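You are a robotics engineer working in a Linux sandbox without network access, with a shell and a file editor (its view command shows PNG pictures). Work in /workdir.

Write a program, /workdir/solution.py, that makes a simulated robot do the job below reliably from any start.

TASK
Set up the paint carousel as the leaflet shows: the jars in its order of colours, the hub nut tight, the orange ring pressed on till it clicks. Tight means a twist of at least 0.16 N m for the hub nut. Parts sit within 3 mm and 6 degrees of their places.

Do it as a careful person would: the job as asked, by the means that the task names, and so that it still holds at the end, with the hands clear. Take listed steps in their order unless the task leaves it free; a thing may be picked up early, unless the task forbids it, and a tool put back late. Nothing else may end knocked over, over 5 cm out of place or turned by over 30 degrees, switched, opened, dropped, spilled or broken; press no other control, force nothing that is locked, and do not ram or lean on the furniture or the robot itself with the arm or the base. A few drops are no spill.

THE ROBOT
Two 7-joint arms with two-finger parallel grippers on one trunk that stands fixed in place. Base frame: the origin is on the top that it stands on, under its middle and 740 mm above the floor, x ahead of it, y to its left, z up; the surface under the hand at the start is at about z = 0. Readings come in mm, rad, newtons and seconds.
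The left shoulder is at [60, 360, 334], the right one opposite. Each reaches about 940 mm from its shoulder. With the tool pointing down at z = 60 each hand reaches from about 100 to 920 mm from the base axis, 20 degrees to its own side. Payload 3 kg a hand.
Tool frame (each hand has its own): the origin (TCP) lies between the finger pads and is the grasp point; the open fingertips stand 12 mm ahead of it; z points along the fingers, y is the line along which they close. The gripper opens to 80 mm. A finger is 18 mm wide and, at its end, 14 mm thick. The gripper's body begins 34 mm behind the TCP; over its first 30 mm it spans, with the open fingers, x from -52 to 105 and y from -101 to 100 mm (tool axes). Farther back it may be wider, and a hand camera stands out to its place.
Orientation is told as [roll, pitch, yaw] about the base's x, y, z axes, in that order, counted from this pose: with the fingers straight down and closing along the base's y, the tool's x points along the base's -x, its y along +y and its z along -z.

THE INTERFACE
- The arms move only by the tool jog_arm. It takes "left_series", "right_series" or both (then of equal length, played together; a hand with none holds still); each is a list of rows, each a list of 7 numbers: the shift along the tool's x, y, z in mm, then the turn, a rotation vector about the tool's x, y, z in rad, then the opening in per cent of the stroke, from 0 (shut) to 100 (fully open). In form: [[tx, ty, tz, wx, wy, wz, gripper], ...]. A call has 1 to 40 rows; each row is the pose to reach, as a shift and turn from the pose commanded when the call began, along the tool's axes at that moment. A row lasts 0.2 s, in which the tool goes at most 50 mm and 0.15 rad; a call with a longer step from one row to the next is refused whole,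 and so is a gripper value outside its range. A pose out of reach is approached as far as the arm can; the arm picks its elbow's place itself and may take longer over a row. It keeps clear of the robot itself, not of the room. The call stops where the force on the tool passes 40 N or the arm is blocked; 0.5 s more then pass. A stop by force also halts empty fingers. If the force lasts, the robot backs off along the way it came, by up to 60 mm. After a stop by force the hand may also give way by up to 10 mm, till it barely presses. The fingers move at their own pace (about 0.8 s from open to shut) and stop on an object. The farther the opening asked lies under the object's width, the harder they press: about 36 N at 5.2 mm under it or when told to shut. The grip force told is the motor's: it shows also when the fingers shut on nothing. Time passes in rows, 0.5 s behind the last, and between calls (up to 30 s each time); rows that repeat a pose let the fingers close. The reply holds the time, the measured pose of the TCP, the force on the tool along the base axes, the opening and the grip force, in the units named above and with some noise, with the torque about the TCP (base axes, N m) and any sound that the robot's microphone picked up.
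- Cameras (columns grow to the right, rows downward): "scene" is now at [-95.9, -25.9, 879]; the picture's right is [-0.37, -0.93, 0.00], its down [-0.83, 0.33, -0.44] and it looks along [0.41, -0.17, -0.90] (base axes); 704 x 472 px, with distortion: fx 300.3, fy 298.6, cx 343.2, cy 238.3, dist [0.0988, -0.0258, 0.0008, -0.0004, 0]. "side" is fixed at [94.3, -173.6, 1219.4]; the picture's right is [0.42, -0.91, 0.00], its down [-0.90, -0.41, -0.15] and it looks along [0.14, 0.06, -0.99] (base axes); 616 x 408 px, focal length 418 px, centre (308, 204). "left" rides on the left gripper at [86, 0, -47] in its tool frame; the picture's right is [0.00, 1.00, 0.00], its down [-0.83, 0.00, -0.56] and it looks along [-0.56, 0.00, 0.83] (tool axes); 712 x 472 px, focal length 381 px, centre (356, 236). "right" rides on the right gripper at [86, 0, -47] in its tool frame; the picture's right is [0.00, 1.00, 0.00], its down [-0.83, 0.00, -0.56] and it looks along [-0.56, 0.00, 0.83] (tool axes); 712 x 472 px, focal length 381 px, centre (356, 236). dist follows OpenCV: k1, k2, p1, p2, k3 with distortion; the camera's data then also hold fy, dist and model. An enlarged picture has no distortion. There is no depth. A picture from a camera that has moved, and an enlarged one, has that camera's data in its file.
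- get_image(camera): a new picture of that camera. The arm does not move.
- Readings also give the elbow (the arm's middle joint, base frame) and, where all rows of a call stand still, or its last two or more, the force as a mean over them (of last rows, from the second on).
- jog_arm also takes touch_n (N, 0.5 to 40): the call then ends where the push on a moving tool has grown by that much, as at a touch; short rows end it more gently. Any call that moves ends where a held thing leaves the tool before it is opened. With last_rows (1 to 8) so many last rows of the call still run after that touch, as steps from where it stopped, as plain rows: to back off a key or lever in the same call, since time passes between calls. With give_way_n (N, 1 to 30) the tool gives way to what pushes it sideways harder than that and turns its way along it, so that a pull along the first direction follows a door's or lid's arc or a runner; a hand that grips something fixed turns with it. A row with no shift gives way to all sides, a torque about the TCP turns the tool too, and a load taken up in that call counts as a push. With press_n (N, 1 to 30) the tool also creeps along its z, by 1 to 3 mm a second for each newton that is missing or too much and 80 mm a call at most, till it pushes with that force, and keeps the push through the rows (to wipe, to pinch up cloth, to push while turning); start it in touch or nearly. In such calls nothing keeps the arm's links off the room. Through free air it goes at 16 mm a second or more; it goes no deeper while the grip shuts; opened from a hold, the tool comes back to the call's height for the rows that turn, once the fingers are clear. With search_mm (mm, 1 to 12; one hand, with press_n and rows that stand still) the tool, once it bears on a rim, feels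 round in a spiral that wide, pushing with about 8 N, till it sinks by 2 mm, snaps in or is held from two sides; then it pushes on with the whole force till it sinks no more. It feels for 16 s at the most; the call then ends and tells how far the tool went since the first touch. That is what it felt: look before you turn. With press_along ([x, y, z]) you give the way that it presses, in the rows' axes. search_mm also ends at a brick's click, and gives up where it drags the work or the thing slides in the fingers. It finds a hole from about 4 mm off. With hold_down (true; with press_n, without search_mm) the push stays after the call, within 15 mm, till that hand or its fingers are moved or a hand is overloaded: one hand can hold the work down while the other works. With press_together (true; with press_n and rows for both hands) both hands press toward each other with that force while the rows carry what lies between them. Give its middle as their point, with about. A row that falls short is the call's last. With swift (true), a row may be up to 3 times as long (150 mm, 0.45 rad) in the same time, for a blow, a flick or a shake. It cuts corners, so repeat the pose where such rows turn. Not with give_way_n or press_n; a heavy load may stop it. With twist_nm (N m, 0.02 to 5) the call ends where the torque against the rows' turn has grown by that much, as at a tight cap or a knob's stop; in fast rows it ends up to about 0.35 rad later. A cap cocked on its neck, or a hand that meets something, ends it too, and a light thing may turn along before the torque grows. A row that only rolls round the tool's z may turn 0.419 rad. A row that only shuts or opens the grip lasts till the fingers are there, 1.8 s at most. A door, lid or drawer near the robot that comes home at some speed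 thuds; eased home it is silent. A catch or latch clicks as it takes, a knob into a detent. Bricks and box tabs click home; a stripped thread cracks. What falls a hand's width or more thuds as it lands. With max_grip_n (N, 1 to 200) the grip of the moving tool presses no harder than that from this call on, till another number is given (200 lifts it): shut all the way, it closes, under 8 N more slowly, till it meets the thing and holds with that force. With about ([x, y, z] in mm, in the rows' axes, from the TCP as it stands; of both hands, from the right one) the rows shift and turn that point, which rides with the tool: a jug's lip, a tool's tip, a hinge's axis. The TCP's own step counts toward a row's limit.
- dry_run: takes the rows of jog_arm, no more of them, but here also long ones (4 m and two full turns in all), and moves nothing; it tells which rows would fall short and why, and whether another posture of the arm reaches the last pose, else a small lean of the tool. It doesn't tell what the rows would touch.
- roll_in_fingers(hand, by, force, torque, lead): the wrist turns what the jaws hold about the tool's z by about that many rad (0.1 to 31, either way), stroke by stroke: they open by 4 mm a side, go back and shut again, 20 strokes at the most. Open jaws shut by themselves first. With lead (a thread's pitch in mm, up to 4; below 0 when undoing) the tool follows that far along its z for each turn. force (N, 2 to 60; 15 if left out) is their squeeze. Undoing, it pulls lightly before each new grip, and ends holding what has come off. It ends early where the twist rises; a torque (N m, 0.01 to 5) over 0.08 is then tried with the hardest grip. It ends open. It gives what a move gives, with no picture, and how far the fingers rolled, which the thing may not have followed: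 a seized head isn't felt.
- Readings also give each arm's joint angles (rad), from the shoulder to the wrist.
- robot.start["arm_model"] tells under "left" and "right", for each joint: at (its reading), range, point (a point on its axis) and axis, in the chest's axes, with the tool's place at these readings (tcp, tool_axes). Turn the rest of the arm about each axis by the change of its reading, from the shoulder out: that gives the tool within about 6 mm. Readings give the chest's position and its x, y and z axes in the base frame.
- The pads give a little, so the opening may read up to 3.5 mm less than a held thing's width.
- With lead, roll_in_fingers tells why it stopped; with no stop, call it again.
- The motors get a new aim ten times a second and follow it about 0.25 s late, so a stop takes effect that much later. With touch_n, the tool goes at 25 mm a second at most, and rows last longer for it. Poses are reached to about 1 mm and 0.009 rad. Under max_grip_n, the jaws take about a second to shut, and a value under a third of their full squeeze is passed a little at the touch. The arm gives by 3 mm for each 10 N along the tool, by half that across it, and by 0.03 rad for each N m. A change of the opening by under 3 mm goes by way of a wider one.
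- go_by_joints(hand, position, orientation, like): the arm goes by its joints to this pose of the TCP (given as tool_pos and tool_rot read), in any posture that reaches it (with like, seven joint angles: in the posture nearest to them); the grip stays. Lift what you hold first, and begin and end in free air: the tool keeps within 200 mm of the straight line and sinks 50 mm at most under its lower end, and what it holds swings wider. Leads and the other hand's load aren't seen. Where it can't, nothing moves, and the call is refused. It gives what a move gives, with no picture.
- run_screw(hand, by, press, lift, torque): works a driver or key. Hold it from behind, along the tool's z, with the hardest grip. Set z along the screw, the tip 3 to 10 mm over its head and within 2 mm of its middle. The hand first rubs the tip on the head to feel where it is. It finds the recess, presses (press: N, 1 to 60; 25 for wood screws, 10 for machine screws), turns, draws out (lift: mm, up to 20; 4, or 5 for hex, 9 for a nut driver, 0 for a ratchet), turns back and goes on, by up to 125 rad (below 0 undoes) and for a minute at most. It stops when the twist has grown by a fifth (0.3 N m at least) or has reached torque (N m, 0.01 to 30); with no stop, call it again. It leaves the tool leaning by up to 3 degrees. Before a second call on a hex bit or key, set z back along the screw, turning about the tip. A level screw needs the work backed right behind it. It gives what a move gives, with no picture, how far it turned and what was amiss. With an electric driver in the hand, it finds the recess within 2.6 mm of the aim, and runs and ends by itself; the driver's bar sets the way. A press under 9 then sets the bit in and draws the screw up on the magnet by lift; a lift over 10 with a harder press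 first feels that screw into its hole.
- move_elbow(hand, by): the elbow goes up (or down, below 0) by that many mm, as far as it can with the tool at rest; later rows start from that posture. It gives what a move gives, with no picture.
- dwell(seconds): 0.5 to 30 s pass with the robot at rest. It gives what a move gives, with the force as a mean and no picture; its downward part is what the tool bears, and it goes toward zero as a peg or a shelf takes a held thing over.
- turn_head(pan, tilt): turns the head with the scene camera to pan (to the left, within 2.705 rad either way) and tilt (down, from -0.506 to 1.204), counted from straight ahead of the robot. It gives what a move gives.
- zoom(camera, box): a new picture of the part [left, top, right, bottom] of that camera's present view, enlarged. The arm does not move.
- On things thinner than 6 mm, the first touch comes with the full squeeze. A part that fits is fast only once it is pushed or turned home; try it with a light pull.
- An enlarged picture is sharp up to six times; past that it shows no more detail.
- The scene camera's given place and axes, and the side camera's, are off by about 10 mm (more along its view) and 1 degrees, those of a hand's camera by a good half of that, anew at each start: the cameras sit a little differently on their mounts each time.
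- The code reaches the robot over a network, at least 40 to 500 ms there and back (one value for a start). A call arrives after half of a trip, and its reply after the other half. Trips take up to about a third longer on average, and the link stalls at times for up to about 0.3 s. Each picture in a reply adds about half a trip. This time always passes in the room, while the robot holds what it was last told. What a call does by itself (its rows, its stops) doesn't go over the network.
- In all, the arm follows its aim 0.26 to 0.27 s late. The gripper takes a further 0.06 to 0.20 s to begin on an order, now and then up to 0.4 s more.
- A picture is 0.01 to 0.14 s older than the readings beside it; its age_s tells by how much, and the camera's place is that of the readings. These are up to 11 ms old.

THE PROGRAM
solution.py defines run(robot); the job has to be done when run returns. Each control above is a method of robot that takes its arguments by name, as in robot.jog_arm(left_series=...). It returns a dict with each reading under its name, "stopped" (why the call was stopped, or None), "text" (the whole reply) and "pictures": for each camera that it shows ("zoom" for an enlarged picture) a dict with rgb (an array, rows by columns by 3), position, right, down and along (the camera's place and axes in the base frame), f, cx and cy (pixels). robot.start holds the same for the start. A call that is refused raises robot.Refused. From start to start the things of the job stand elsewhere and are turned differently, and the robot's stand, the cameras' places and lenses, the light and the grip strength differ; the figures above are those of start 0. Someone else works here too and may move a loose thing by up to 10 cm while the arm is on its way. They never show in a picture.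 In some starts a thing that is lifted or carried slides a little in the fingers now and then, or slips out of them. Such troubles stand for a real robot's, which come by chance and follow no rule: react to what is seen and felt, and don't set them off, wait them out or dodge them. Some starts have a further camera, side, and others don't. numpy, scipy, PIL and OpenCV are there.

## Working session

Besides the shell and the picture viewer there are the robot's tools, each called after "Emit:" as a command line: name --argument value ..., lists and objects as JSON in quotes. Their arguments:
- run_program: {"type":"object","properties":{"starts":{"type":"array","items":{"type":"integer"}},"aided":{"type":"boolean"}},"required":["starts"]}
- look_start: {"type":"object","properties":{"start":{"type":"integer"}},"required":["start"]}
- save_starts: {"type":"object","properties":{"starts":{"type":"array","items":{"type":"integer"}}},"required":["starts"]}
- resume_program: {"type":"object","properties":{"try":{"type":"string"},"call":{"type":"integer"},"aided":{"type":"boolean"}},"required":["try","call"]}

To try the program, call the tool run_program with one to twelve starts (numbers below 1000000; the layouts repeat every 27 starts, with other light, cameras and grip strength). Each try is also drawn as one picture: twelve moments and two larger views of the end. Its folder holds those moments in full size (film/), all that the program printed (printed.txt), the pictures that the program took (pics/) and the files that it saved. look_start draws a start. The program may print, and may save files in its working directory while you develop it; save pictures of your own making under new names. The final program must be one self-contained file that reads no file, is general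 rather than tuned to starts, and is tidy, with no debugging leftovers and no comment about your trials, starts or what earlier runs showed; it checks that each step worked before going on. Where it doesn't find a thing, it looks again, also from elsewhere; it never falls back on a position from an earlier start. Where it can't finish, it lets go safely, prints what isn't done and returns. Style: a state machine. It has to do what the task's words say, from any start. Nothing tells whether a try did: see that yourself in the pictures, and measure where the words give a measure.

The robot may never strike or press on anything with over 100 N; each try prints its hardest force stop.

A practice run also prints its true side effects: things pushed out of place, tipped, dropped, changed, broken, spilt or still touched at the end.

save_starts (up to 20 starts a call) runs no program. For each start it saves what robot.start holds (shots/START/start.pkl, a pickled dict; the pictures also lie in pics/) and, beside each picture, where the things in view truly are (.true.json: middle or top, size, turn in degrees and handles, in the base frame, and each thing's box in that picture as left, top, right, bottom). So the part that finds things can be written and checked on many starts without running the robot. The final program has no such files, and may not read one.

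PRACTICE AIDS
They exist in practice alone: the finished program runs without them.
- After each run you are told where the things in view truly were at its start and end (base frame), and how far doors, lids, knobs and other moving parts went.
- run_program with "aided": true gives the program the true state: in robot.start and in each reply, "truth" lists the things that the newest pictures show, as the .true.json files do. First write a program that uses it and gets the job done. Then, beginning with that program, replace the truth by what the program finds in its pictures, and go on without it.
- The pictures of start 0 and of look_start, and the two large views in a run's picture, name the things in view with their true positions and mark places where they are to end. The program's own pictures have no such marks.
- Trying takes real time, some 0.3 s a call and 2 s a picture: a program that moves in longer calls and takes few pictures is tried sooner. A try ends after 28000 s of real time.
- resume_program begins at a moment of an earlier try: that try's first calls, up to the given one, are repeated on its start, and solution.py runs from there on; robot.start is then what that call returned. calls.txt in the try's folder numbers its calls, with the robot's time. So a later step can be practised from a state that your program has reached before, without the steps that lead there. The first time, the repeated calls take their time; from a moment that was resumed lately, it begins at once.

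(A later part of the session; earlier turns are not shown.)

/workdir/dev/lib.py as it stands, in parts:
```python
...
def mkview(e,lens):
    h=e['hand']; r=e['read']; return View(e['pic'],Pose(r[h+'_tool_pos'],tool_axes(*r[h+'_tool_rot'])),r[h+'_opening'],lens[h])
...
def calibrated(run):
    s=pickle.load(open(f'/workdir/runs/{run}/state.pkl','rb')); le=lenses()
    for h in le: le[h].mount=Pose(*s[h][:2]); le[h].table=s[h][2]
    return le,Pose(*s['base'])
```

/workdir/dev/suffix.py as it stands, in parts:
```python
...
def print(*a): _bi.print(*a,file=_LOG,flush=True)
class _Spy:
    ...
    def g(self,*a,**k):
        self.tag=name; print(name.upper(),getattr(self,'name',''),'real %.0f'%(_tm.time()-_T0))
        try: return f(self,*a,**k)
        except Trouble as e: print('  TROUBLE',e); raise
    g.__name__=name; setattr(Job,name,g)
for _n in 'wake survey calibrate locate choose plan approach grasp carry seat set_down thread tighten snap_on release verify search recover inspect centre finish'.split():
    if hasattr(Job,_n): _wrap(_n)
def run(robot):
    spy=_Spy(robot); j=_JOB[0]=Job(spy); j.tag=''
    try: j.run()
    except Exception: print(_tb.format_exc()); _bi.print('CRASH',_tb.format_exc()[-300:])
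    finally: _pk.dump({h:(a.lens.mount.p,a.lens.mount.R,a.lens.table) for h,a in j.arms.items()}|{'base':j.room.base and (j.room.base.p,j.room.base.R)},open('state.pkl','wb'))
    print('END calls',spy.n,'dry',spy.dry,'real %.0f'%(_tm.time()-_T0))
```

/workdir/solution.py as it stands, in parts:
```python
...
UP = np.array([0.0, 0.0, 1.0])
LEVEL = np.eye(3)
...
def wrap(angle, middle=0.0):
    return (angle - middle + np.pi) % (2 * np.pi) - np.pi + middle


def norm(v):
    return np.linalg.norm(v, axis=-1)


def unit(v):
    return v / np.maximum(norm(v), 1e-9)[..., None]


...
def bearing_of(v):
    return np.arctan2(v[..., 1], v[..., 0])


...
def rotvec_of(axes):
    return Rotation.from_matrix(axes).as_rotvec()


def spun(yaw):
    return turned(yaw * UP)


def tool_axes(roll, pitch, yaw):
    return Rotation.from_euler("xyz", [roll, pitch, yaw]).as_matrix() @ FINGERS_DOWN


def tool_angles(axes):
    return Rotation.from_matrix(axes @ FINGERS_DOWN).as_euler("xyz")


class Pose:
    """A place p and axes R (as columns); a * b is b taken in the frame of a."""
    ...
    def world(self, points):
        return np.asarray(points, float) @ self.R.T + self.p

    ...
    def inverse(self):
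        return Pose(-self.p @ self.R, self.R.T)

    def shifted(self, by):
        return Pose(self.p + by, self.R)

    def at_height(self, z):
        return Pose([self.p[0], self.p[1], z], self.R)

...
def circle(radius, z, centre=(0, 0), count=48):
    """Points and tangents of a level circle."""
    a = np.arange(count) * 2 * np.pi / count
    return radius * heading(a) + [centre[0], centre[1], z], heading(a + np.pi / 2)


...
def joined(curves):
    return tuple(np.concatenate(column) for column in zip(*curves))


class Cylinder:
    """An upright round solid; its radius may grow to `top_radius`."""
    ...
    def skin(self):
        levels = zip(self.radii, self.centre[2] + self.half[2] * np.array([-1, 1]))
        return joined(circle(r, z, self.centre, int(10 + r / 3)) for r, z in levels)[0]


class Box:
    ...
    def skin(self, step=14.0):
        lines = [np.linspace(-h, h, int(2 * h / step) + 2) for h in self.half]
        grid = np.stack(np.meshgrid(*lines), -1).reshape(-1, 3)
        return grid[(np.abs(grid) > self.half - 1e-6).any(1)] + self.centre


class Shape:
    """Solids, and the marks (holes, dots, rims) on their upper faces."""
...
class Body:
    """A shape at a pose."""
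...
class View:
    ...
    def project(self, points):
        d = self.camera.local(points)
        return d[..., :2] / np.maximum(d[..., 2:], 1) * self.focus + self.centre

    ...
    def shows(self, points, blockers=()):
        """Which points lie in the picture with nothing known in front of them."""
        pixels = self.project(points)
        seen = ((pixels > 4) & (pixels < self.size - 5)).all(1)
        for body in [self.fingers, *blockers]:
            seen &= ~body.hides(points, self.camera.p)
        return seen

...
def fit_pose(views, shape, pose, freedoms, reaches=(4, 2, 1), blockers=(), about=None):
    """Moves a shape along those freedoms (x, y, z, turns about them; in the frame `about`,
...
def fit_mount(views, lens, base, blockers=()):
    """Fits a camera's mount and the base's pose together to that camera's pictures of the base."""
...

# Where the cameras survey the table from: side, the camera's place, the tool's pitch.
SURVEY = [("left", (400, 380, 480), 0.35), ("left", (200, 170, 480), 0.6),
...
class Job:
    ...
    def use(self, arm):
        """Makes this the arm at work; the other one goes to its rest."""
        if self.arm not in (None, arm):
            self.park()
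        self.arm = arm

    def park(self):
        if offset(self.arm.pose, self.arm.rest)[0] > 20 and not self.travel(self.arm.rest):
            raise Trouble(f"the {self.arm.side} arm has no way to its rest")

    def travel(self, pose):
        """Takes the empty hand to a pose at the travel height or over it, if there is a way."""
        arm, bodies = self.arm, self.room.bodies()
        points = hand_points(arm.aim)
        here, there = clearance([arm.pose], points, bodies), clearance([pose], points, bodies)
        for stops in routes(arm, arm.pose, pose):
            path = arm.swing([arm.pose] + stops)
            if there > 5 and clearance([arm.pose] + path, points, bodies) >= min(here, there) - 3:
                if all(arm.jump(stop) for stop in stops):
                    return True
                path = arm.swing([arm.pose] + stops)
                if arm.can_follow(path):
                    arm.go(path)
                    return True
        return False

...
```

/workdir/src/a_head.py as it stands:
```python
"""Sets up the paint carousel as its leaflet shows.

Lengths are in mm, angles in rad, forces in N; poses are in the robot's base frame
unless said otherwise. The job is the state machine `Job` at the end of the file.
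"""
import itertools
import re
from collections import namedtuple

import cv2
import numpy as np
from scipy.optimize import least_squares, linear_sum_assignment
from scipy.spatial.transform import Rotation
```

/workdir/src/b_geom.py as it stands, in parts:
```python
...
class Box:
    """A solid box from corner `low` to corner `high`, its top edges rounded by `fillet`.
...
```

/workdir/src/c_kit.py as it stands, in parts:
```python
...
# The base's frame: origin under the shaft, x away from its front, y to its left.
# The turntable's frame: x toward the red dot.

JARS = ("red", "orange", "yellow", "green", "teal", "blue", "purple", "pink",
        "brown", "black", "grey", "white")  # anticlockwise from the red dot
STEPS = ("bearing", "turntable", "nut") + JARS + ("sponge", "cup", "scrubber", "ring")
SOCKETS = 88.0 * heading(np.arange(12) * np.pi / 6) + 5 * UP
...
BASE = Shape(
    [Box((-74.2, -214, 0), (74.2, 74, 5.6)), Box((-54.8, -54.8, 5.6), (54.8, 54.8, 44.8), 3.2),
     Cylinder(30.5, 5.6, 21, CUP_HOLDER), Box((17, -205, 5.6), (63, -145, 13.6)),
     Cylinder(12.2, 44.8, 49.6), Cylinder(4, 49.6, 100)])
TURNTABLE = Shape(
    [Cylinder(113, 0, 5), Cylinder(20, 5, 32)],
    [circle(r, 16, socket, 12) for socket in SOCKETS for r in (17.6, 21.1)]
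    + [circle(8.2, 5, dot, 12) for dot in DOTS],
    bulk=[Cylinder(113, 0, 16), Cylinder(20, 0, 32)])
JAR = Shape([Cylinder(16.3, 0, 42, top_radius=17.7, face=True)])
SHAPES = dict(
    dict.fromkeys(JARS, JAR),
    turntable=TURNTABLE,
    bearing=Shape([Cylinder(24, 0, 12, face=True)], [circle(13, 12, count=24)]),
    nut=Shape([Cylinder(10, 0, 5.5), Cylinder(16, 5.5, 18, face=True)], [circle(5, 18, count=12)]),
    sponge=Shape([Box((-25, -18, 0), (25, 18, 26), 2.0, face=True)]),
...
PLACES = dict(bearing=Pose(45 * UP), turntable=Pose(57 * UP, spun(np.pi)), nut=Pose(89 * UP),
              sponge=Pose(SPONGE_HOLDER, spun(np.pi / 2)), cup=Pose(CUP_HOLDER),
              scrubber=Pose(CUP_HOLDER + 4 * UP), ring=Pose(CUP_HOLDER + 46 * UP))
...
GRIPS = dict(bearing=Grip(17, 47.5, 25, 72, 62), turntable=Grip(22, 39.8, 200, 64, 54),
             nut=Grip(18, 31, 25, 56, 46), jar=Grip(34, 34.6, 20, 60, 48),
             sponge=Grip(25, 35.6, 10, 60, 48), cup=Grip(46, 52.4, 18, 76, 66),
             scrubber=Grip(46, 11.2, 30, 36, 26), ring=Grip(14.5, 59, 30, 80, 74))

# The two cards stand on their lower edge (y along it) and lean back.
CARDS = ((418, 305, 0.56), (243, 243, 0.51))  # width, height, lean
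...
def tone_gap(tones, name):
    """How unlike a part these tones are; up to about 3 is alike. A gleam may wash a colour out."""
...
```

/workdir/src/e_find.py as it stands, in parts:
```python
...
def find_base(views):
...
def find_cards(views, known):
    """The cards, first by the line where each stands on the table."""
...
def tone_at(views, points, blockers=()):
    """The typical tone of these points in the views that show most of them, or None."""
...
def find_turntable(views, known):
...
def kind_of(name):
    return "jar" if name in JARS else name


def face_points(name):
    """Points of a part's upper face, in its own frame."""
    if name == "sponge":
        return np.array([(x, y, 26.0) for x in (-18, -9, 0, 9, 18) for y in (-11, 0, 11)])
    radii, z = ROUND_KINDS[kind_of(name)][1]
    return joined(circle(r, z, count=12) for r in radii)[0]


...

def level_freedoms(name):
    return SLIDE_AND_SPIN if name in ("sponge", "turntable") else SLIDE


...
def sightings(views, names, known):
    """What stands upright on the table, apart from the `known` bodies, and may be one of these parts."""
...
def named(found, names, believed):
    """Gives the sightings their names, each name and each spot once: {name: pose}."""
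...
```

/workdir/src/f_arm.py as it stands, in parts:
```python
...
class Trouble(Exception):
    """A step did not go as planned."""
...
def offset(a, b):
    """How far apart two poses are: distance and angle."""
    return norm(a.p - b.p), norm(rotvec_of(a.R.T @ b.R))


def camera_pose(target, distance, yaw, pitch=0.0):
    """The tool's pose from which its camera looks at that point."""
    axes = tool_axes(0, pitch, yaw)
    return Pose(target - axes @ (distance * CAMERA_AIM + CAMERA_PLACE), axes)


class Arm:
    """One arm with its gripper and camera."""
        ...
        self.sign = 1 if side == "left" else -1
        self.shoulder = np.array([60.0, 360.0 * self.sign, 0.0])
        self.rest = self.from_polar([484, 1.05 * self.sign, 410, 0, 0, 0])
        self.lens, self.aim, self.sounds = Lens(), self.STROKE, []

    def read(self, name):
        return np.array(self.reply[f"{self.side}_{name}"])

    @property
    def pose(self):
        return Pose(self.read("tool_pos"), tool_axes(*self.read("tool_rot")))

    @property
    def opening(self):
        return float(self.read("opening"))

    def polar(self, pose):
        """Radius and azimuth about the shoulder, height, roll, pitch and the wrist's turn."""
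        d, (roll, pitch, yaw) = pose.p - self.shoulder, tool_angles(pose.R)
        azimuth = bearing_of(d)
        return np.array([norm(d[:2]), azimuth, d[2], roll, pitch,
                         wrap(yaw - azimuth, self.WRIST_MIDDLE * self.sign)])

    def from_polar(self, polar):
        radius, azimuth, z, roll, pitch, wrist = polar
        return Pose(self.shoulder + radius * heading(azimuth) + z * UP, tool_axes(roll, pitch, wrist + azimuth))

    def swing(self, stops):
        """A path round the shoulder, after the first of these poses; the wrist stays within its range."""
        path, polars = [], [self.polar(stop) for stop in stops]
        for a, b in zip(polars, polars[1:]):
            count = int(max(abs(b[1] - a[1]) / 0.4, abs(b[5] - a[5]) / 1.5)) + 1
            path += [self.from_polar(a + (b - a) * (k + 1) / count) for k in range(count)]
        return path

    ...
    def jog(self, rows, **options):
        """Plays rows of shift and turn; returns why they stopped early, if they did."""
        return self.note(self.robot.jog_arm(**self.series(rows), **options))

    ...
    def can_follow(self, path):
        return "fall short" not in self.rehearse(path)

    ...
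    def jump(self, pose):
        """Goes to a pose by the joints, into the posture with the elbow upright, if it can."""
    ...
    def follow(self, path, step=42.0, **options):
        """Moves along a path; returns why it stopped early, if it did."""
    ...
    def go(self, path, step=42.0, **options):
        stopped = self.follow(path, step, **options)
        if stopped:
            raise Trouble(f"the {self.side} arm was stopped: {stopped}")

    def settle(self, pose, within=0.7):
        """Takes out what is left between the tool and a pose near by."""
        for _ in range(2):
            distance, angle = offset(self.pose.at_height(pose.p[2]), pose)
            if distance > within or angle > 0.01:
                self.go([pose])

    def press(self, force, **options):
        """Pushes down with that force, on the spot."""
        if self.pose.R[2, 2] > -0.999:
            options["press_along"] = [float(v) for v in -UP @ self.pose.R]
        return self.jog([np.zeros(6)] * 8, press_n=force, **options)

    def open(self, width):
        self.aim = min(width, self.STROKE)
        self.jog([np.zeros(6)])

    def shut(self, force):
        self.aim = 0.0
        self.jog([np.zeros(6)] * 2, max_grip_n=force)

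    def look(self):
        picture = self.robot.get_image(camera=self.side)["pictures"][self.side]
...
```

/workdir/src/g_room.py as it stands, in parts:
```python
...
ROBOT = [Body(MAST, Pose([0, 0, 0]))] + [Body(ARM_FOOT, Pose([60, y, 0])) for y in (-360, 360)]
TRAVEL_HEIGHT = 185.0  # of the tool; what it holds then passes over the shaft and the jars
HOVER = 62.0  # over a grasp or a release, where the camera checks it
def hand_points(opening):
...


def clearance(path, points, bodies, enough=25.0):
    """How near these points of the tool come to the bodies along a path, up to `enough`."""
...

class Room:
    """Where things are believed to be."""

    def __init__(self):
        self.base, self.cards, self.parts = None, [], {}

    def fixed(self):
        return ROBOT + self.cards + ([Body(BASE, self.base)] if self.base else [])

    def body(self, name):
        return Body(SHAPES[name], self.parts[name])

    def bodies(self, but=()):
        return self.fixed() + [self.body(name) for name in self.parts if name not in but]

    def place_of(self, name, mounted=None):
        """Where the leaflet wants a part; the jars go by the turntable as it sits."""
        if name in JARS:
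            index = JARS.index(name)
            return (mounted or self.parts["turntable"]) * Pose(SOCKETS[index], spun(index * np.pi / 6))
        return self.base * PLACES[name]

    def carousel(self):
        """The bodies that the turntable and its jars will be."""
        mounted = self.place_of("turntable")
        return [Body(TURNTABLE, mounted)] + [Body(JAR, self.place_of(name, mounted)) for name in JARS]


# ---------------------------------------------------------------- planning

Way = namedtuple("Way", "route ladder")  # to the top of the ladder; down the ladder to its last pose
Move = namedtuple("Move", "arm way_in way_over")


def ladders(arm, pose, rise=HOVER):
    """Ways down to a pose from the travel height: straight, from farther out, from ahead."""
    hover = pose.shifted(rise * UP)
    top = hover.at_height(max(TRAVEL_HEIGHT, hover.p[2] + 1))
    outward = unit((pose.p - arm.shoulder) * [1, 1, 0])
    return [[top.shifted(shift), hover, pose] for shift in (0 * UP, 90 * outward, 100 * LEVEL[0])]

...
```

```bash
cd /workdir; python3 - <<'E'
p='src/g_room.py'; s=open(p).read()
s=s[:s.index("class Room:")]+'''class Room:
    """Where things are believed to be, and which parts are mounted."""

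    def __init__(self):
        self.base, self.cards, self.parts, self.mounted = None, [], {}, set()

    def fixed(self):
        return ROBOT + self.cards + ([Body(BASE, self.base)] if self.base else [])

    def body(self, name):
        return Body(SHAPES[name], self.parts[name])

    def bodies(self, but=()):
        return self.fixed() + [self.body(name) for name in self.parts if name not in but]

    def waiting(self):
        return [name for name in STEPS if name not in self.mounted]

    def place_of(self, name):
        """Where the leaflet wants a part; the jars go by the turntable as it sits."""
        if name not in JARS:
            return self.base * PLACES[name]
        index = JARS.index(name)
        turntable = self.parts["turntable"] if "turntable" in self.mounted else self.place_of("turntable")
        return turntable * Pose(SOCKETS[index], spun(index * np.pi / 6))

    def carousel(self):
        """The shape of the turntable with the jars that it holds."""
        jars = [Cylinder(17, 5, 47, SOCKETS[JARS.index(name)], face=True) for name in JARS if name in self.mounted]
        return Shape(TURNTABLE.solids + jars, TURNTABLE.marks)

    def turn_carousel(self, pose):
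        self.parts["turntable"] = pose
        self.parts.update({name: self.place_of(name) for name in JARS if name in self.mounted})

    def will_be_covered(self, name, arms):
        """Whether the carousel will be in the way of the hands when this part's turn comes."""
        part, turn = self.body(name), STEPS.index(name)
        distance = norm(part.pose.p - self.base.p)
        if distance > 240 or distance < TURNTABLE.radius + part.shape.radius + 6:
            return distance <= 240
        bodies = ([Body(SHAPES[other], self.place_of(other)) for other in STEPS[:turn]]
                  + self.bodies(but=STEPS[:turn + 1]))
        hand = hand_points(GRIPS[kind_of(name)].wide)
        return not any(cost < 9 for arm in arms
                       for cost, _ in rated(arm, grasps(name, part.pose, 0.0), hand, bodies))

    def free_spots(self, name, arm, arms, views):
        """Bare places on the table where `arm` can set a part down and it is easily taken up again."""
        radius, place = SHAPES[name].radius, self.place_of(name).p
        spots = np.array([(x, y, 0.0) for x in range(120, 600, 20) for y in range(-660, 661, 20)])
        room = np.min([body.distance(spots + 4 * UP) for body in self.bodies(but=[name])], 0) - radius
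        tall = np.min([body.distance(spots + 60 * UP) for body in ROBOT + self.cards], 0)
        free = (room > 32) & (tall > 75) & (norm(spots - self.base.p) > 165 + radius)
        costs = [reach_cost(arm, spot) + min(reach_cost(a, spot) + reach_cost(a, place) for a in arms) + 60 / gap
                 for spot, gap in zip(spots[free], np.minimum(room[free], 70))]
        best = []
        for spot in spots[free][np.argsort(costs)]:
            if len(best) < 4 and all(norm(spot - other) > 70 for other in best) and is_bare(views, spot, radius + 15):
                best.append(spot)
        return best


# ---------------------------------------------------------------- planning

TILTS = (0.0, 0.3, 0.6, 0.85, 1.1)  # of the tool, its camera's side up

# From the travel height down to the grasp; from that height to over the release; the part's pose at the end.
Move = namedtuple("Move", "ladder route goal")


def ladders(arm, pose, back):
    """Ways down to a pose from the travel height: straight, from farther out, from ahead."""
    hover = pose.shifted(HOVER * back)
    top = hover.at_height(max(TRAVEL_HEIGHT, hover.p[2] + 1))
    outward = unit((pose.p - arm.shoulder) * [1, 1, 0])
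    return [[top.shifted(shift), hover, pose] for shift in (0 * UP, 90 * outward, 100 * LEVEL[0])]


def routes(arm, start, end):
    """The stops between two poses at the travel height or over it: direct, or turning in the open."""
    a, b = arm.polar(start), arm.polar(end)
    azimuth = arm.sign * np.clip(arm.sign * (a[1] + b[1]) / 2, -0.7, 0.9)
    return [end], [arm.from_polar([460, azimuth, max(a[2], b[2], 230), *pose[3:]]) for pose in (a, b)] + [end]


def find_route(arm, before, put, points, bodies):
    """A clear route to over `put` that the arm can go, with its way down, after the path `before`."""
    start = before[-1] if before else arm.pose
    for top, hover, _ in ladders(arm, put, UP):
        for stops in routes(arm, start, top):
            route = arm.swing([start] + stops) + [hover]
            if clearance([start] + route, points, bodies) > 5 and arm.can_follow(before + route + [put]):
                return route
    return None


def reach_cost(arm, wrist):
    """How ill it suits the arm to have its wrist over that point."""
    radius, inward = norm((wrist - arm.shoulder)[:2]), -arm.sign * bearing_of(wrist - arm.shoulder)
    if not 215 < radius < 900:
        return np.inf
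    return max(340 - radius, 0) / 20 + max(radius - 650, 0) / 80 + 4 * max(inward - 1.15, 0)


def awkwardness(arm, pose):
    """How far from its ease a pose takes the arm; infinite where it is not worth asking."""
    radius, _, _, _, pitch, wrist = arm.polar(pose)
    twist = abs(wrist - Arm.WRIST_MIDDLE * arm.sign)
    if radius > 930:
        return np.inf
    return reach_cost(arm, pose.world(-250 * UP)) + 4 * max(twist - 2.3, 0) + 0.15 * twist + 3 * abs(pitch)


def grasps(name, pose, tilt):
    """Poses of the tool that hold a standing part."""
    height = max(GRIPS[kind_of(name)].height, 2.5 + 12 * np.cos(tilt) + 9 * np.sin(tilt))
    count = 2 if name == "sponge" else 24
    return [Pose(pose.world(height * UP), tool_axes(0, tilt, pose.yaw + k * 2 * np.pi / count)) for k in range(count)]


def rated(arm, poses, points, bodies, back=None):
    """(cost, pose) of those poses that the hand can come to, the best first."""
    options = []
    for pose in poses:
        cost = awkwardness(arm, pose)
        if cost < np.inf:
            gap = clearance([pose, pose.shifted(HOVER * (-pose.R[:, 2] if back is None else back))], points, bodies)
            if gap > 3:
                options.append((cost + 40 / gap, pose))
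    return sorted(options, key=lambda option: option[0])


def turns_of(pose, count):
    return [pose * Pose([0, 0, 0], spun(k * 2 * np.pi / count)) for k in range(count)]


def apart_from(body, others):
    """The other bodies, but for those that this one rests on."""
    return [other for other in others if other.distance(body.skin()).min() > 4]


class Planner:
    """Finds how one arm takes a part from where it is to one of some goals."""

    def __init__(self, arm, room, name, goals):
        self.arm, self.name, self.part, self.goals = arm, name, room.body(name), goals
        self.others, grip = room.bodies(but=[name]), GRIPS[kind_of(name)]
        self.open_hand, self.loose_hand = hand_points(grip.wide), hand_points(grip.loose)
        self.beside = [apart_from(Body(self.part.shape, goal), self.others) for goal in goals]
        self.put_costs, self.reachable = {}, {}

    @staticmethod
    def key(pose):
        return tuple(np.round(np.append(pose.p / 4, 20 * pose.R[:2])).astype(int))

    def can_reach(self, pose):
        if self.key(pose) not in self.reachable:
            self.reachable[self.key(pose)] = self.arm.can_reach(pose)
        return self.reachable[self.key(pose)]

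    def puts(self, pick, held):
        """(cost, the tool's pose, goal) of the releases that go with a grasp, the best first."""
        options, arm = [], self.arm
        for goal, beside in zip(self.goals, self.beside):
            put = goal * held.inverse()
            if self.key(put) not in self.put_costs:
                rating = rated(arm, [put], self.loose_hand, beside, UP)
                self.put_costs[self.key(put)] = rating[0][0] if rating else np.inf
            wrist = arm.polar(put)[5]
            cost = self.put_costs[self.key(put)] + 0.15 * abs(wrist - arm.polar(pick)[5])
            if self.name == "nut":  # its first turn onto the thread has to be a long one
                cost += 2 * max(Arm.WRIST_MIDDLE * arm.sign + 1.8 - wrist, 0)
            if cost < np.inf:
                options.append((cost, put, goal))
        return sorted(options, key=lambda option: option[0])

    def picks(self, tilt):
        """(cost, grasp, its releases), the best first."""
        options = []
        for cost, pick in rated(self.arm, grasps(self.name, self.part.pose, tilt), self.open_hand, self.others):
            puts = self.puts(pick, pick.inverse() * self.part.pose)
            if puts:
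                options.append((cost + puts[0][0], pick, puts))
        return sorted(options, key=lambda option: option[0])

    def route_for(self, before, held, puts):
        """A route to one of the best releases and its goal, or None."""
        load = np.concatenate([self.loose_hand, held.world(self.part.shape.skin)])
        for _, put, goal in itertools.islice((option for option in puts[:12] if self.can_reach(option[1])), 3):
            route = find_route(self.arm, before, put, load, self.others)
            if route:
                return route, goal
        return None

    def search(self, picks, travel, visits=4):
        """Takes the hand over a grasp from which the whole move can be made, and returns that move."""
        for _, pick, puts in picks:
            if not (self.can_reach(pick) and any(self.can_reach(put) for _, put, _ in puts[:12])):
                continue
            held, back = pick.inverse() * self.part.pose, -pick.R[:, 2]
            for top, hover, _ in ladders(self.arm, pick, back):
                lift = [pick.shifted(5 * back), hover, top]
                if (clearance([hover, top], self.open_hand, self.others) > 5
                        and clearance(lift, held.world(self.part.shape.skin), apart_from(self.part, self.others)) > 2
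                        and self.can_reach(top) and travel(top) and self.arm.can_follow([hover, pick])):
                    found = self.route_for([hover, pick, hover, top], held, puts)
                    if found:
                        return Move([top, hover, pick], *found)
                    break
            visits -= 1
            if not visits:
                break
        return None
'''
open(p,'w').write(s)

p='src/e_find.py'; s=open(p).read()
s=s.replace('''def level_freedoms(name):''','''def is_bare(views, spot, radius):
    """Whether some view shows nothing but table around that spot."""
    points = spot + joined(circle(share * radius, 0, count=16) for share in (0.3, 0.65, 1))[0]
    return any(view.shows(points).all() and view.read(view.table, view.project(points)).mean() > 0.85
               for view in views)


def level_freedoms(name):''')
open(p,'w').write(s)

p='src/c_kit.py'; s=open(p).read()
s=s.replace('''# The two cards stand''','''# The hand cannot follow these parts all the way down; it lets them go that much over their places.
DROPS = dict(bearing=6.0, scrubber=19.0)
LIKENESS = dict(turntable=1, sponge=2)  # in how many turns a part fits its place; round ones in any
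THREAD_PITCH = 1.5
TIGHT = 0.3  # N m; well over the 0.16 that is asked, as the reading is noisy

# The two cards stand''')
open(p,'w').write(s)

p='src/f_arm.py'; s=open(p).read()
s=s.replace('''    def polar(self, pose):''','''    @property
    def free_turn(self):
        """How far the wrist can still turn clockwise."""
        return self.reply[f"{self.side} joints allow a turn about the tool's z of"][0]

    def polar(self, pose):''')
old=s[s.index("    def settle("):s.index("    def press(")]
s=s.replace(old,'''    def lower(self, pose, back=UP):
        """Feels its way to a pose, in stages that take out the arm's error; tells how far short it ended."""
        for rise, step in ((30, 10.0), (13, 5.0), (0, 2.0)):
            stage = pose.shifted(rise * back)
            if (self.pose.p - stage.p) @ back > 1 and self.follow([stage], step, touch_n=4):
                break
        return (self.pose.p - pose.p) @ back

    def twist(self, angle, pitch=0.0, step=0.25, **options):
        """Turns clockwise about the tool's z, sinking as along a thread of that pitch."""
        angles = np.linspace(0, angle, int(abs(angle) / step) + 2)[1:]
        return self.jog([(0, 0, pitch * a / (2 * np.pi), 0, 0, a) for a in [*angles, angle, angle]], **options)

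''')
open(p,'w').write(s)
E
cat > src/h_job.py <<'E'

# ---------------------------------------------------------------- the job

# Where the cameras look over the table from: side, the camera's place, the tool's pitch and yaw.
SURVEY = [("left", (400, 380, 480), 0.35, 0), ("left", (200, 170, 480), 0.6, 0),
          ("right", (200, -170, 480), 0.6, 0), ("right", (400, -250, 480), 0.35, 0)]
CORNERS = [("left", (330, 600, 420), 0.6, 0.9), ("left", (480, 200, 420), 0.5, -1.5),
           ("right", (480, -200, 420), 0.5, 1.5), ("right", (330, -600, 420), 0.6, -0.9)]
PATIENCE = 8  # troubles with one part before the job is given up


class GiveUp(Exception):
    """The job cannot be finished."""


class Job:
    """The state machine: each state is a method that returns the next one."""

    def __init__(self, robot):
        self.arms = [Arm(robot, side) for side in ("left", "right")]
        self.arm, self.room, self.views = None, Room(), []
        self.name, self.aside, self.move = None, False, None
        self.held, self.held_as_seen, self.goal = None, None, None
        self.troubles = Counter()

    def run(self):
        state = self.wake
        while state:
            try:
                state = state()
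            except Trouble as trouble:
                print(f"{self.name or 'setting out'}: {trouble}")
                self.troubles[self.name] += 1
                state = self.recover if self.troubles[self.name] <= PATIENCE else self.finish
            except GiveUp as reason:
                print(reason)
                state = self.finish

    # -- moving about and looking

    @property
    def grip(self):
        return GRIPS[kind_of(self.name)]

    def use(self, arm):
        """Makes this the arm at work; the other one goes to its rest."""
        if self.arm not in (None, arm):
            self.park()
        self.arm = arm

    def park(self):
        if offset(self.arm.pose, self.arm.rest)[0] > 20 and not self.travel(self.arm.rest):
            raise Trouble(f"the {self.arm.side} arm has no way to its rest")

    def rise(self):
        """Takes the hand up to the travel height by the clearest way that the arm can go."""
        arm, bodies = self.arm, self.room.bodies(but=[self.name])
        if arm.pose.p[2] > TRAVEL_HEIGHT - 10:
            return
        back = -arm.pose.R[:, 2] if arm.pose.p[2] < HOVER else 0 * UP
        ways = [[hover, top] for top, hover, _ in ladders(arm, arm.pose, back)]
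        for way in sorted(ways, key=lambda way: -clearance(way, hand_points(arm.aim), bodies, 8.0)):
            if arm.can_follow(way):
                return arm.go(way)

    def travel(self, pose):
        """Takes the empty hand to a pose at the travel height or over it, if there is a way."""
        self.rise()
        arm, bodies = self.arm, self.room.bodies()
        points = hand_points(arm.aim)
        here, there = clearance([arm.pose], points, bodies), clearance([pose], points, bodies)
        for stops in routes(arm, arm.pose, pose):
            path = arm.swing([arm.pose] + stops)
            if there > 5 and clearance([arm.pose] + path, points, bodies) >= min(here, there, 12) - 3:
                if all(arm.jump(stop) for stop in stops):
                    return True
                path = arm.swing([arm.pose] + stops)
                if arm.can_follow(path):
                    arm.go(path)
                    return True
        return False

    def look_from(self, pose):
        if not (self.arm.can_reach(pose) and self.travel(pose)):
            return []
        if self.arm.aim < Arm.STROKE:
            self.arm.open(Arm.STROKE)
        return [self.arm.look()]

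    def look_round(self, stations):
        views = []
        for side, place, pitch, yaw in stations:
            self.use(next(arm for arm in self.arms if arm.side == side))
            views += self.look_from(camera_pose(np.array(place), 0, yaw, pitch))
        return views

    def look_at(self, point, distance, count):
        """Pictures of a point from above, from different sides."""
        self.use(min(self.arms, key=lambda arm: reach_cost(arm, point) + (arm is not self.arm)))
        poses = [camera_pose(point, distance, yaw, 0.35) for yaw in np.arange(12) * np.pi / 6]
        views = []
        for _, pose in rated(self.arm, poses, hand_points(Arm.STROKE), self.room.bodies()):
            if len(views) < count and all(offset(pose, view.tool)[1] > 1.3 for view in views):
                views += self.look_from(pose)
        return views

    def near(self, point, but=()):
        return [body for body in self.room.bodies(but) if body.distance(point) < 200]

    def identify(self, views):
        """Brings the loose parts' poses up to date with what these views show."""
        room = self.room
        if "turntable" not in room.parts:
            pose = find_turntable(views, room.fixed())
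            room.parts.update({"turntable": pose} if pose else {})
        loose = [name for name in room.waiting() if name != "turntable"]
        known = room.bodies(but=loose)
        names = [name for name in loose if name not in room.parts
                 or tone_at(views, room.parts[name].world(face_points(name)), known) is not None]
        if names:
            room.parts.update(named(sightings(views, names, known), names, room.parts))
        print("   parts", {n: p.p[:2].round().tolist() for n, p in room.parts.items() if n in names})  # dev

    def recognise(self, views, name, pose):
        """The pose of a standing part that should be at `pose`, or None if the views don't show it there."""
        blockers = self.near(pose.p, but=[name])
        fit = fit_pose(views, SHAPES[name], pose, level_freedoms(name), (6, 4, 2, 1.5), blockers)
        tone = None if name == "turntable" else tone_at(views, fit.pose.world(face_points(name)), blockers)
        print("   recognise", name, fit.pose.p, fit.pose.p - pose.p, "%.3f q %.2f n %d" % (wrap(fit.pose.yaw - pose.yaw), *fit[1:]), tone, tone is not None and tone_gap(tone, name))  # dev
        return fit.pose if fit.quality > 0.35 and (tone is None or tone_gap(tone, name) < 5) else None

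    def check_carousel(self, views, blockers=()):
        """Measures how the mounted turntable is turned; it has some play on its shaft."""
        pose = self.room.parts["turntable"]
        fit = fit_pose(views, self.room.carousel(), pose, (5,), (8, 5, 3, 2, 1.5), blockers)
        print("   carousel %.2f deg q %.2f n %d" % (np.degrees(wrap(fit.pose.yaw - self.room.place_of("turntable").yaw)), *fit[1:]))  # dev
        if fit.quality < 0.25:
            raise Trouble("the turntable is not seen in its place")
        self.room.turn_carousel(fit.pose)

    def in_hand(self, view, guess):
        """Fits the held part's pose in the tool's frame."""
        freedoms = (0, 2, 4, 5) if self.name == "turntable" else (0, 2, 4)
        fit = fit_pose([view], SHAPES[self.name], view.tool * guess, freedoms, (5, 3, 2, 1, 1), about=view.tool)
        return fit._replace(pose=view.tool.inverse() * fit.pose)

    def is_holding(self):
        return self.held is not None and self.arm.aim == 0 and -4.5 < self.arm.opening - self.grip.width < 3

    # -- states: getting to know the table

    def wake(self):
        for arm in self.arms:
            arm.go([arm.pose.at_height(arm.rest.p[2])])
        for arm in sorted(self.arms, key=lambda arm: -arm.sign * arm.pose.p[1]):
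            self.use(arm)
        return self.survey

    def survey(self):
        self.views = self.look_round(SURVEY)
        self.room.base = find_base(self.views) or find_base(self.views + self.look_round(CORNERS))
        if not self.room.base:
            raise Trouble("the carousel's base is not seen")
        self.room.cards = find_cards(self.views, self.room.fixed())
        return self.calibrate

    def calibrate(self):
        """Learns how each camera sits on its hand, and where exactly the base is."""
        fits = []
        for arm in sorted(self.arms, key=lambda arm: arm is not self.arm):
            self.use(arm)
            radius, azimuth = arm.polar(self.room.base * Pose([0, -55, 0]))[:2]
            views = [view for view in self.views if view.lens is arm.lens]
            for wrist, z in ((1.4, 220), (-0.2, 185), (-1.8, 220)):
                views += self.look_from(arm.from_polar([max(radius, 350), azimuth, z, 0, 0.25, arm.sign * wrist]))
            fits.append(fit_mount(views, arm.lens, self.room.base, ROBOT))
            print("  ", arm.side, len(views), fits[-1].pose.p, fits[-1].pose.yaw, fits[-1][1:], arm.lens.mount.p, 1000 * rotvec_of(arm.lens.mount.R))  # dev
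        a, b = (fit.pose for fit in fits)
        if min(fit.quality for fit in fits) < 0.4 or offset(a, b)[0] > 3:
            raise Trouble("the two cameras disagree about the base")
        self.room.base = Pose((a.p + b.p) / 2, spun(a.yaw + wrap(b.yaw - a.yaw) / 2))
        return self.locate

    def locate(self):
        self.room.cards = []
        self.room.cards = find_cards(self.views, self.room.fixed())
        self.identify(self.views)
        return self.choose

    def search(self):
        """Looks for a part that is not where it was thought to be: near by, then everywhere."""
        last = self.room.parts.pop(self.name, None)
        if last:
            self.identify(self.look_at(last.at_height(20).p, 330, 2))
        if last and self.name not in self.room.parts:
            self.views = self.look_round(SURVEY)
            self.identify(self.views)
        for station in CORNERS:
            if self.name not in self.room.parts:
                self.identify(self.look_round([station]))
        if self.name not in self.room.parts:
            raise GiveUp(f"{self.name}: it is not to be seen anywhere")
        return self.choose

    # -- states: moving one part

    def choose(self):
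        """The next step of the leaflet; what the turntable would cover is set aside before that one."""
        room = self.room
        waiting = room.waiting()
        if not waiting:
            return self.inspect
        unseen = [name for name in waiting if name not in room.parts]
        if unseen:
            self.name = unseen[0]
            return self.search
        covered = (name for name in waiting[1:] if waiting[0] == "turntable" and room.will_be_covered(name, self.arms))
        self.name = next(covered, waiting[0])
        self.aside = self.name != waiting[0]
        return self.plan

    def goals(self, arm):
        if self.aside:
            spots = self.room.free_spots(self.name, arm, self.arms, self.views)
            return [goal for spot in spots for goal in turns_of(Pose(spot), 12)]
        place = self.room.place_of(self.name).shifted(DROPS.get(self.name, 0) * UP)
        return turns_of(place, LIKENESS.get(self.name, 24))

    def plan(self):
        """Finds an arm and a grasp. A part that cannot go straight to its place is set aside first."""
        planners = [Planner(arm, self.room, self.name, self.goals(arm)) for arm in self.arms]
        for tilt in TILTS if self.aside else TILTS[:1]:
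            offers = [(planner, picks) for planner in planners if (picks := planner.picks(tilt))]
            print("   offers", tilt, "aside" * self.aside, [(p.arm.side, len(k), round(k[0][0], 1)) for p, k in offers])  # dev
            for planner, picks in sorted(offers, key=lambda offer: offer[1][0][0] + (offer[0].arm is not self.arm)):
                self.use(planner.arm)
                self.move = planner.search(picks, self.travel)
                if self.move:
                    return self.approach
        if self.aside:
            raise GiveUp(f"{self.name}: no arm can get at it")
        self.aside = True
        return self.plan

    def approach(self):
        """Comes down to over the part and looks whether it is still there."""
        _, hover, _ = self.move.ladder
        self.arm.aim = self.grip.wide
        self.arm.go([hover])
        believed = self.room.parts[self.name]
        seen = self.recognise([self.arm.look()], self.name, believed)
        if not seen:
            raise Trouble("it is no longer where it was")
        self.room.parts[self.name] = seen
        if offset(seen, believed)[0] > 6:
            return self.plan
        self.move.ladder[2] = seen * believed.inverse() * self.move.ladder[2]
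        return self.grasp

    def grasp(self):
        arm, pick = self.arm, self.move.ladder[2]
        if arm.lower(pick, -pick.R[:, 2]) > 2.5:
            raise Trouble("the fingers met something on their way down")
        arm.shut(self.grip.force)
        self.held = arm.pose.inverse() * self.room.parts[self.name]
        self.held.p[1] = 0.0
        if not self.is_holding():
            raise Trouble("the fingers did not close on it")
        fit = self.in_hand(arm.look(), self.held)
        print("   held", self.held.p, "seen", fit.pose.p, rotvec_of(fit.pose.R @ self.held.R.T), fit[1:])  # dev
        if fit.quality < 0.25:
            raise Trouble("it is not seen between the fingers")
        self.held_as_seen, self.goal = fit.pose, self.move.goal
        return self.carry

    def carry(self):
        top, hover, _ = self.move.ladder
        self.arm.go([hover], step=20.0)
        self.arm.go([top] + self.move.route, step=30.0)
        return self.align

    def align(self):
        """Over the goal: looks how the part lies in the fingers and, for a jar, where its socket is."""
        view = self.arm.look()
        fit = self.in_hand(view, self.held_as_seen)
        slide, tilt = offset(fit.pose, self.held_as_seen)
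        print("   slid", fit.pose.p - self.held_as_seen.p, rotvec_of(fit.pose.R @ self.held_as_seen.R.T), fit[1:])  # dev
        if fit.quality < 0.25 or not self.is_holding():
            raise Trouble("it is not seen between the fingers")
        if slide > 1.5 or tilt > 0.04:
            self.held, self.held_as_seen = fit.pose * self.held_as_seen.inverse() * self.held, fit.pose
        if self.aside:
            return self.set_down
        if self.name in JARS:
            self.check_carousel([view], [Body(JAR, view.tool * self.held)])
            self.goal = Pose(self.room.place_of(self.name).p, self.goal.R)
        return {"nut": self.thread, "ring": self.snap_on}.get(self.name, self.seat)

    def put(self):
        return self.goal * self.held.inverse()

    def set_down(self):
        if self.arm.lower(self.put().shifted(-1.5 * UP)) > 6:
            raise Trouble("it met something on its way down to the table")
        return self.release

    def seat(self):
        """Lowers the part into its place; if it binds, pushes, and then feels round for the way in."""
        arm, put = self.arm, self.put()
        arm.lower(put)
        for force, options in ((8, {}), (10, {"search_mm": 5})):
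            if arm.pose.p[2] - put.p[2] > 1.5 and self.name not in DROPS:
                arm.press(force, **options)
        print("   seat", arm.pose.p - put.p)  # dev
        if arm.pose.p[2] - put.p[2] > 2.5:
            raise Trouble("it does not go into its place")
        return self.release

    def regrip(self, force):
        """Lets go of the nut, turns the wrist back and takes hold again."""
        arm = self.arm
        arm.open(self.grip.loose)
        arm.twist(min(arm.free_turn - 5.0, 0), step=0.4)
        arm.go([Pose([*self.goal.p[:2], arm.pose.p[2]], tool_axes(0, 0, tool_angles(arm.pose.R)[2]))])
        arm.shut(force)
        if not self.is_holding():
            raise Trouble("the fingers did not close on it")

    def thread(self):
        """Sets the nut on the stud and runs it down until it bears."""
        arm = self.arm
        if not 5 < arm.lower(self.put().shifted(4 * UP)) + 4 < 11:
            raise Trouble("it does not meet the stud as it should")
        arm.twist(min(1.5, arm.free_turn - 0.2), step=0.15, press_n=3)
        for _ in range(12):
            if arm.twist(min(4.6, arm.free_turn - 0.2), THREAD_PITCH, twist_nm=0.1):
                return self.tighten
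            self.regrip(self.grip.force)
        raise Trouble("it does not come to bear")

    def tighten(self):
        arm = self.arm
        arm.shut(200)
        for _ in range(30):
            if arm.free_turn < 0.3:
                self.regrip(200)
            arm.twist(0.06)
            if arm.read("moment")[2] >= TIGHT:
                return self.release
        raise Trouble("it does not get tight")

    def snap_on(self):
        """Presses the ring onto the cup until it clicks; from on top if the grip is not enough."""
        arm, put = self.arm, self.put()
        arm.sounds.clear()
        if arm.lower(put) > 6:
            raise Trouble("it does not sit on the cup's rim")
        for force in (15, 20):
            if not arm.sounds:
                arm.press(force)
        if not arm.sounds:
            arm.open(self.grip.loose)
            arm.go([put.shifted(25 * UP)])
            arm.open(34)
            arm.lower(put.shifted(8 * UP))
            arm.press(30)
            arm.go([put.shifted(25 * UP)])
        if not arm.sounds:
            raise Trouble("it does not click")
        return self.release

    def release(self):
        arm = self.arm
        arm.open(self.grip.loose)
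        self.held = None
        self.room.parts[self.name] = self.goal.shifted(0 * UP if self.aside else -DROPS.get(self.name, 0) * UP)
        arm.go([arm.pose.shifted(HOVER * UP)], step=15.0)
        return self.verify

    def verify(self):
        room, view = self.room, self.arm.look()
        wanted = room.parts[self.name]
        seen = self.recognise([view], self.name, wanted)
        if not seen or (not self.aside and offset(seen, wanted)[0] > 2.5):
            raise Trouble("it is not seen in its place")
        if self.aside:
            room.parts[self.name] = seen
        else:
            room.mounted.add(self.name)
            if self.name == "turntable":
                self.check_carousel([view])
        return self.choose

    # -- states: after a trouble, and at the end

    def recover(self):
        if not self.views or not self.room.parts:
            return self.survey
        if self.is_holding():
            raise GiveUp("recovery with a part in the hand is not written yet")  # dev
        self.held = None
        self.arm.open(self.grip.wide)
        return self.search

    def inspect(self):
        views = self.look_at(self.room.base.world([0, -50, 80]), 260, 2)
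        self.check_carousel(views)
        for name in STEPS[2:]:
            self.recognise(views, name, self.room.parts[name])
        return self.finish

    def finish(self):
        self.park()
        waiting = self.room.waiting()
        print("Not done: " + ", ".join(waiting) if waiting else "The carousel is set up.")
        return None


def run(robot):
    Job(robot).run()
E
sed -i 's/from collections import namedtuple/from collections import Counter, namedtuple/' src/a_head.py
cat > build.sh <<'E'
#!/bin/sh
cd /workdir
if [ "$1" = final ]; then cat src/*.py | grep -v '# dev$' > solution.py; else cat src/*.py dev/suffix.py > solution.py; fi
python3 -m py_compile solution.py
E
python3 - <<'E'
p='/workdir/dev/suffix.py'; s=open(p).read()
s=s.replace("for h,a in j.arms.items()}","for h,a in zip(('left','right'),j.arms)}").replace("carry seat","carry align put_back seat")
s=s.replace("print('END calls'","_bi.print('left:',j.room.waiting(),dict(j.troubles)); print('END calls'")
open(p,'w').write(s)
E
./build.sh; python3 --version; grep -rn "joints allow" runs/025_start0/*.txt | head -3
```

```text
Python 3.13.15
```

```bash
cd /workdir; cat > /tmp/t8.py <<'E'
exec(open('/workdir/dev/lib.py').read())
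D,TR=pickle.load(open('/tmp/tones.pkl','rb'))
class R: start={}
arms=[Arm(R,'left'),Arm(R,'right')]
for s in map(int,sys.argv[1:]):
    run=f'026_start{s}'; le,base=calibrated(run); P=pickle.load(open(f'runs/{run}/parts.pkl','rb')); V=[mkview(e,le) for e in load(run)[:4]]
    if s==38: P['teal']=(TR[s]['teal'][0],LEVEL)
    j=Job(R); j.arms=arms; j.views=V; room=j.room; room.base=base
    room.cards=[Body(Shape([Box((0,-w/2,0),(2,w/2,h))],bulk=[Box((0,-w/2,-60),(140,w/2,h))]),Pose(*c)) for c,(w,h,l) in zip(P.pop('cards'),CARDS)]
    room.parts={n:Pose(*v) for n,v in P.items()}; t=time.time(); out=[]
    for it in range(40):
        if j.choose()!=j.plan: break
        best=None
        for aside in ([True] if j.aside else [False,True]):
            j.aside=aside
            pl=[Planner(a,room,j.name,j.goals(a)) for a in arms]
            for tilt in TILTS if aside else TILTS[:1]:
                of=[(k[0],p) for p in pl if (k:=p.picks(tilt))]
                if of: best=min(of,key=lambda o:o[0][0]); break
            if best: break
        if not best: out.append(j.name+' IMPOSSIBLE'); break
        (c,pick,puts),p=best; g=puts[0][2]; room.parts[j.name]=g
        if not j.aside: room.mounted.add(j.name)
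        if j.aside or c>9: out.append('%s %s t%.1f c%.0f%s'%(j.name,p.arm.side[0],tilt,c,' ->%d,%d'%tuple(g.p[:2]) if j.aside else ''))
    print(s,'%.0fs'%(time.time()-t),' | '.join(out))
E
(python3 /tmp/t8.py 27 28 29 30 31 32 > /tmp/o1 2>&1 &  python3 /tmp/t8.py 33 34 35 36 37 38 > /tmp/o2 2>&1; wait); cat /tmp/o1 /tmp/o2
```

```text
27 39s bearing l t0.3 c8 ->540,400 | purple l t0.0 c3 ->520,340 | white l t0.0 c4 ->440,420 | sponge r t0.0 c3 ->540,-640 | red r t0.3 c13 ->480,-280 | cup l t0.0 c12 | scrubber l t0.0 c14 | ring l t0.0 c10
28 46s bearing r t0.0 c10 | nut r t0.0 c4 ->520,-620 | blue l t0.0 c3 ->580,480 | black r t0.0 c4 ->500,-500 | grey r t0.3 c9 ->580,-580 | white l t0.0 c9 | cup l t0.8 c11 ->420,460
29 35s bearing r t0.0 c12 | sponge r t0.0 c4 ->560,-640 | pink l t0.8 c15 ->380,500 | white r t0.3 c6 ->540,-500
30 52s bearing l t0.3 c9 ->520,400 | nut l t0.0 c5 ->540,400 | yellow l t0.3 c6 ->440,440 | brown l t0.0 c3 ->580,480 | ring l t0.0 c4 ->480,300 | blue r t0.0 c9 | pink l t0.6 c11 ->460,440 | sponge r t0.3 c8 ->560,-660
31 35s bearing l t0.0 c9 | nut r t0.3 c7 ->500,-580 | orange r t0.0 c4 ->580,-520 | yellow l t0.8 c11 ->360,660 | scrubber r t0.3 c9 ->540,-560
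32 44s nut l t0.0 c6 ->480,360 | yellow l t0.0 c4 ->560,440 | grey r t0.0 c4 ->480,-660 | cup l t0.0 c3 ->420,460 | pink r t0.3 c7 ->340,160 | sponge r t0.0 c13
33 44s bearing l t0.0 c10 | nut l t0.0 c6 ->580,480 | orange l t0.0 c4 ->520,20 | sponge r t0.0 c11 ->580,-600 | cup r t0.0 c3 ->460,-640 | yellow r t0.3 c7 ->520,20 | teal r t0.3 c9 ->460,-520 | pink r t0.0 c11
34 44s nut l t0.0 c4 ->380,480 | orange l t0.0 c3 ->540,480 | sponge r t0.0 c4 ->520,-560 | yellow r t0.6 c11 ->380,-620 | teal r t0.3 c9 ->400,-620 | purple l t0.0 c10
35 4s bearing IMPOSSIBLE
36 41s blue r t0.0 c4 ->500,-360 | grey r t0.0 c3 ->540,-460 | red l t0.6 c11 ->380,500 | green r t0.3 c7 ->500,-580 | scrubber r t0.0 c9
37 3s bearing IMPOSSIBLE
38 60s nut l t0.0 c5 ->300,660 | red r t0.0 c8 ->480,-480 | blue l t0.0 c4 ->540,480 | grey r t0.3 c11 ->560,-360 | yellow r t0.0 c9 | teal l t0.8 c11 ->300,660 | brown l t0.0 c9 | black l t0.0 c9 | sponge r t0.0 c7 ->460,-340 | sponge r t0.0 c3 ->460,-340 | sponge r t0.0 c3 ->460,-340 | sponge r t0.0 c3 ->460,-340 | sponge r t0.0 c3 ->460,-340 | sponge r t0.0 c3 ->460,-340 | sponge r t0.0 c3 ->460,-340 | sponge r t0.0 c3 ->460,-340 | sponge r t0.0 c3 ->460,-340 | sponge r t0.0 c3 ->460,-340 | sponge r t0.0 c3 ->460,-340 | sponge r t0.0 c3 ->460,-340 | sponge r t0.0 c3 ->460,-340 | sponge r t0.0 c3 ->460,-340 | sponge r t0.0 c3 ->460,-340 | sponge r t0.0 c3 ->460,-340 | sponge r t0.0 c3 ->460,-340 | sponge r t0.0 c3 ->460,-340 | sponge r t0.0 c3 ->460,-340 | sponge r t0.0 c3 ->460,-340
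```

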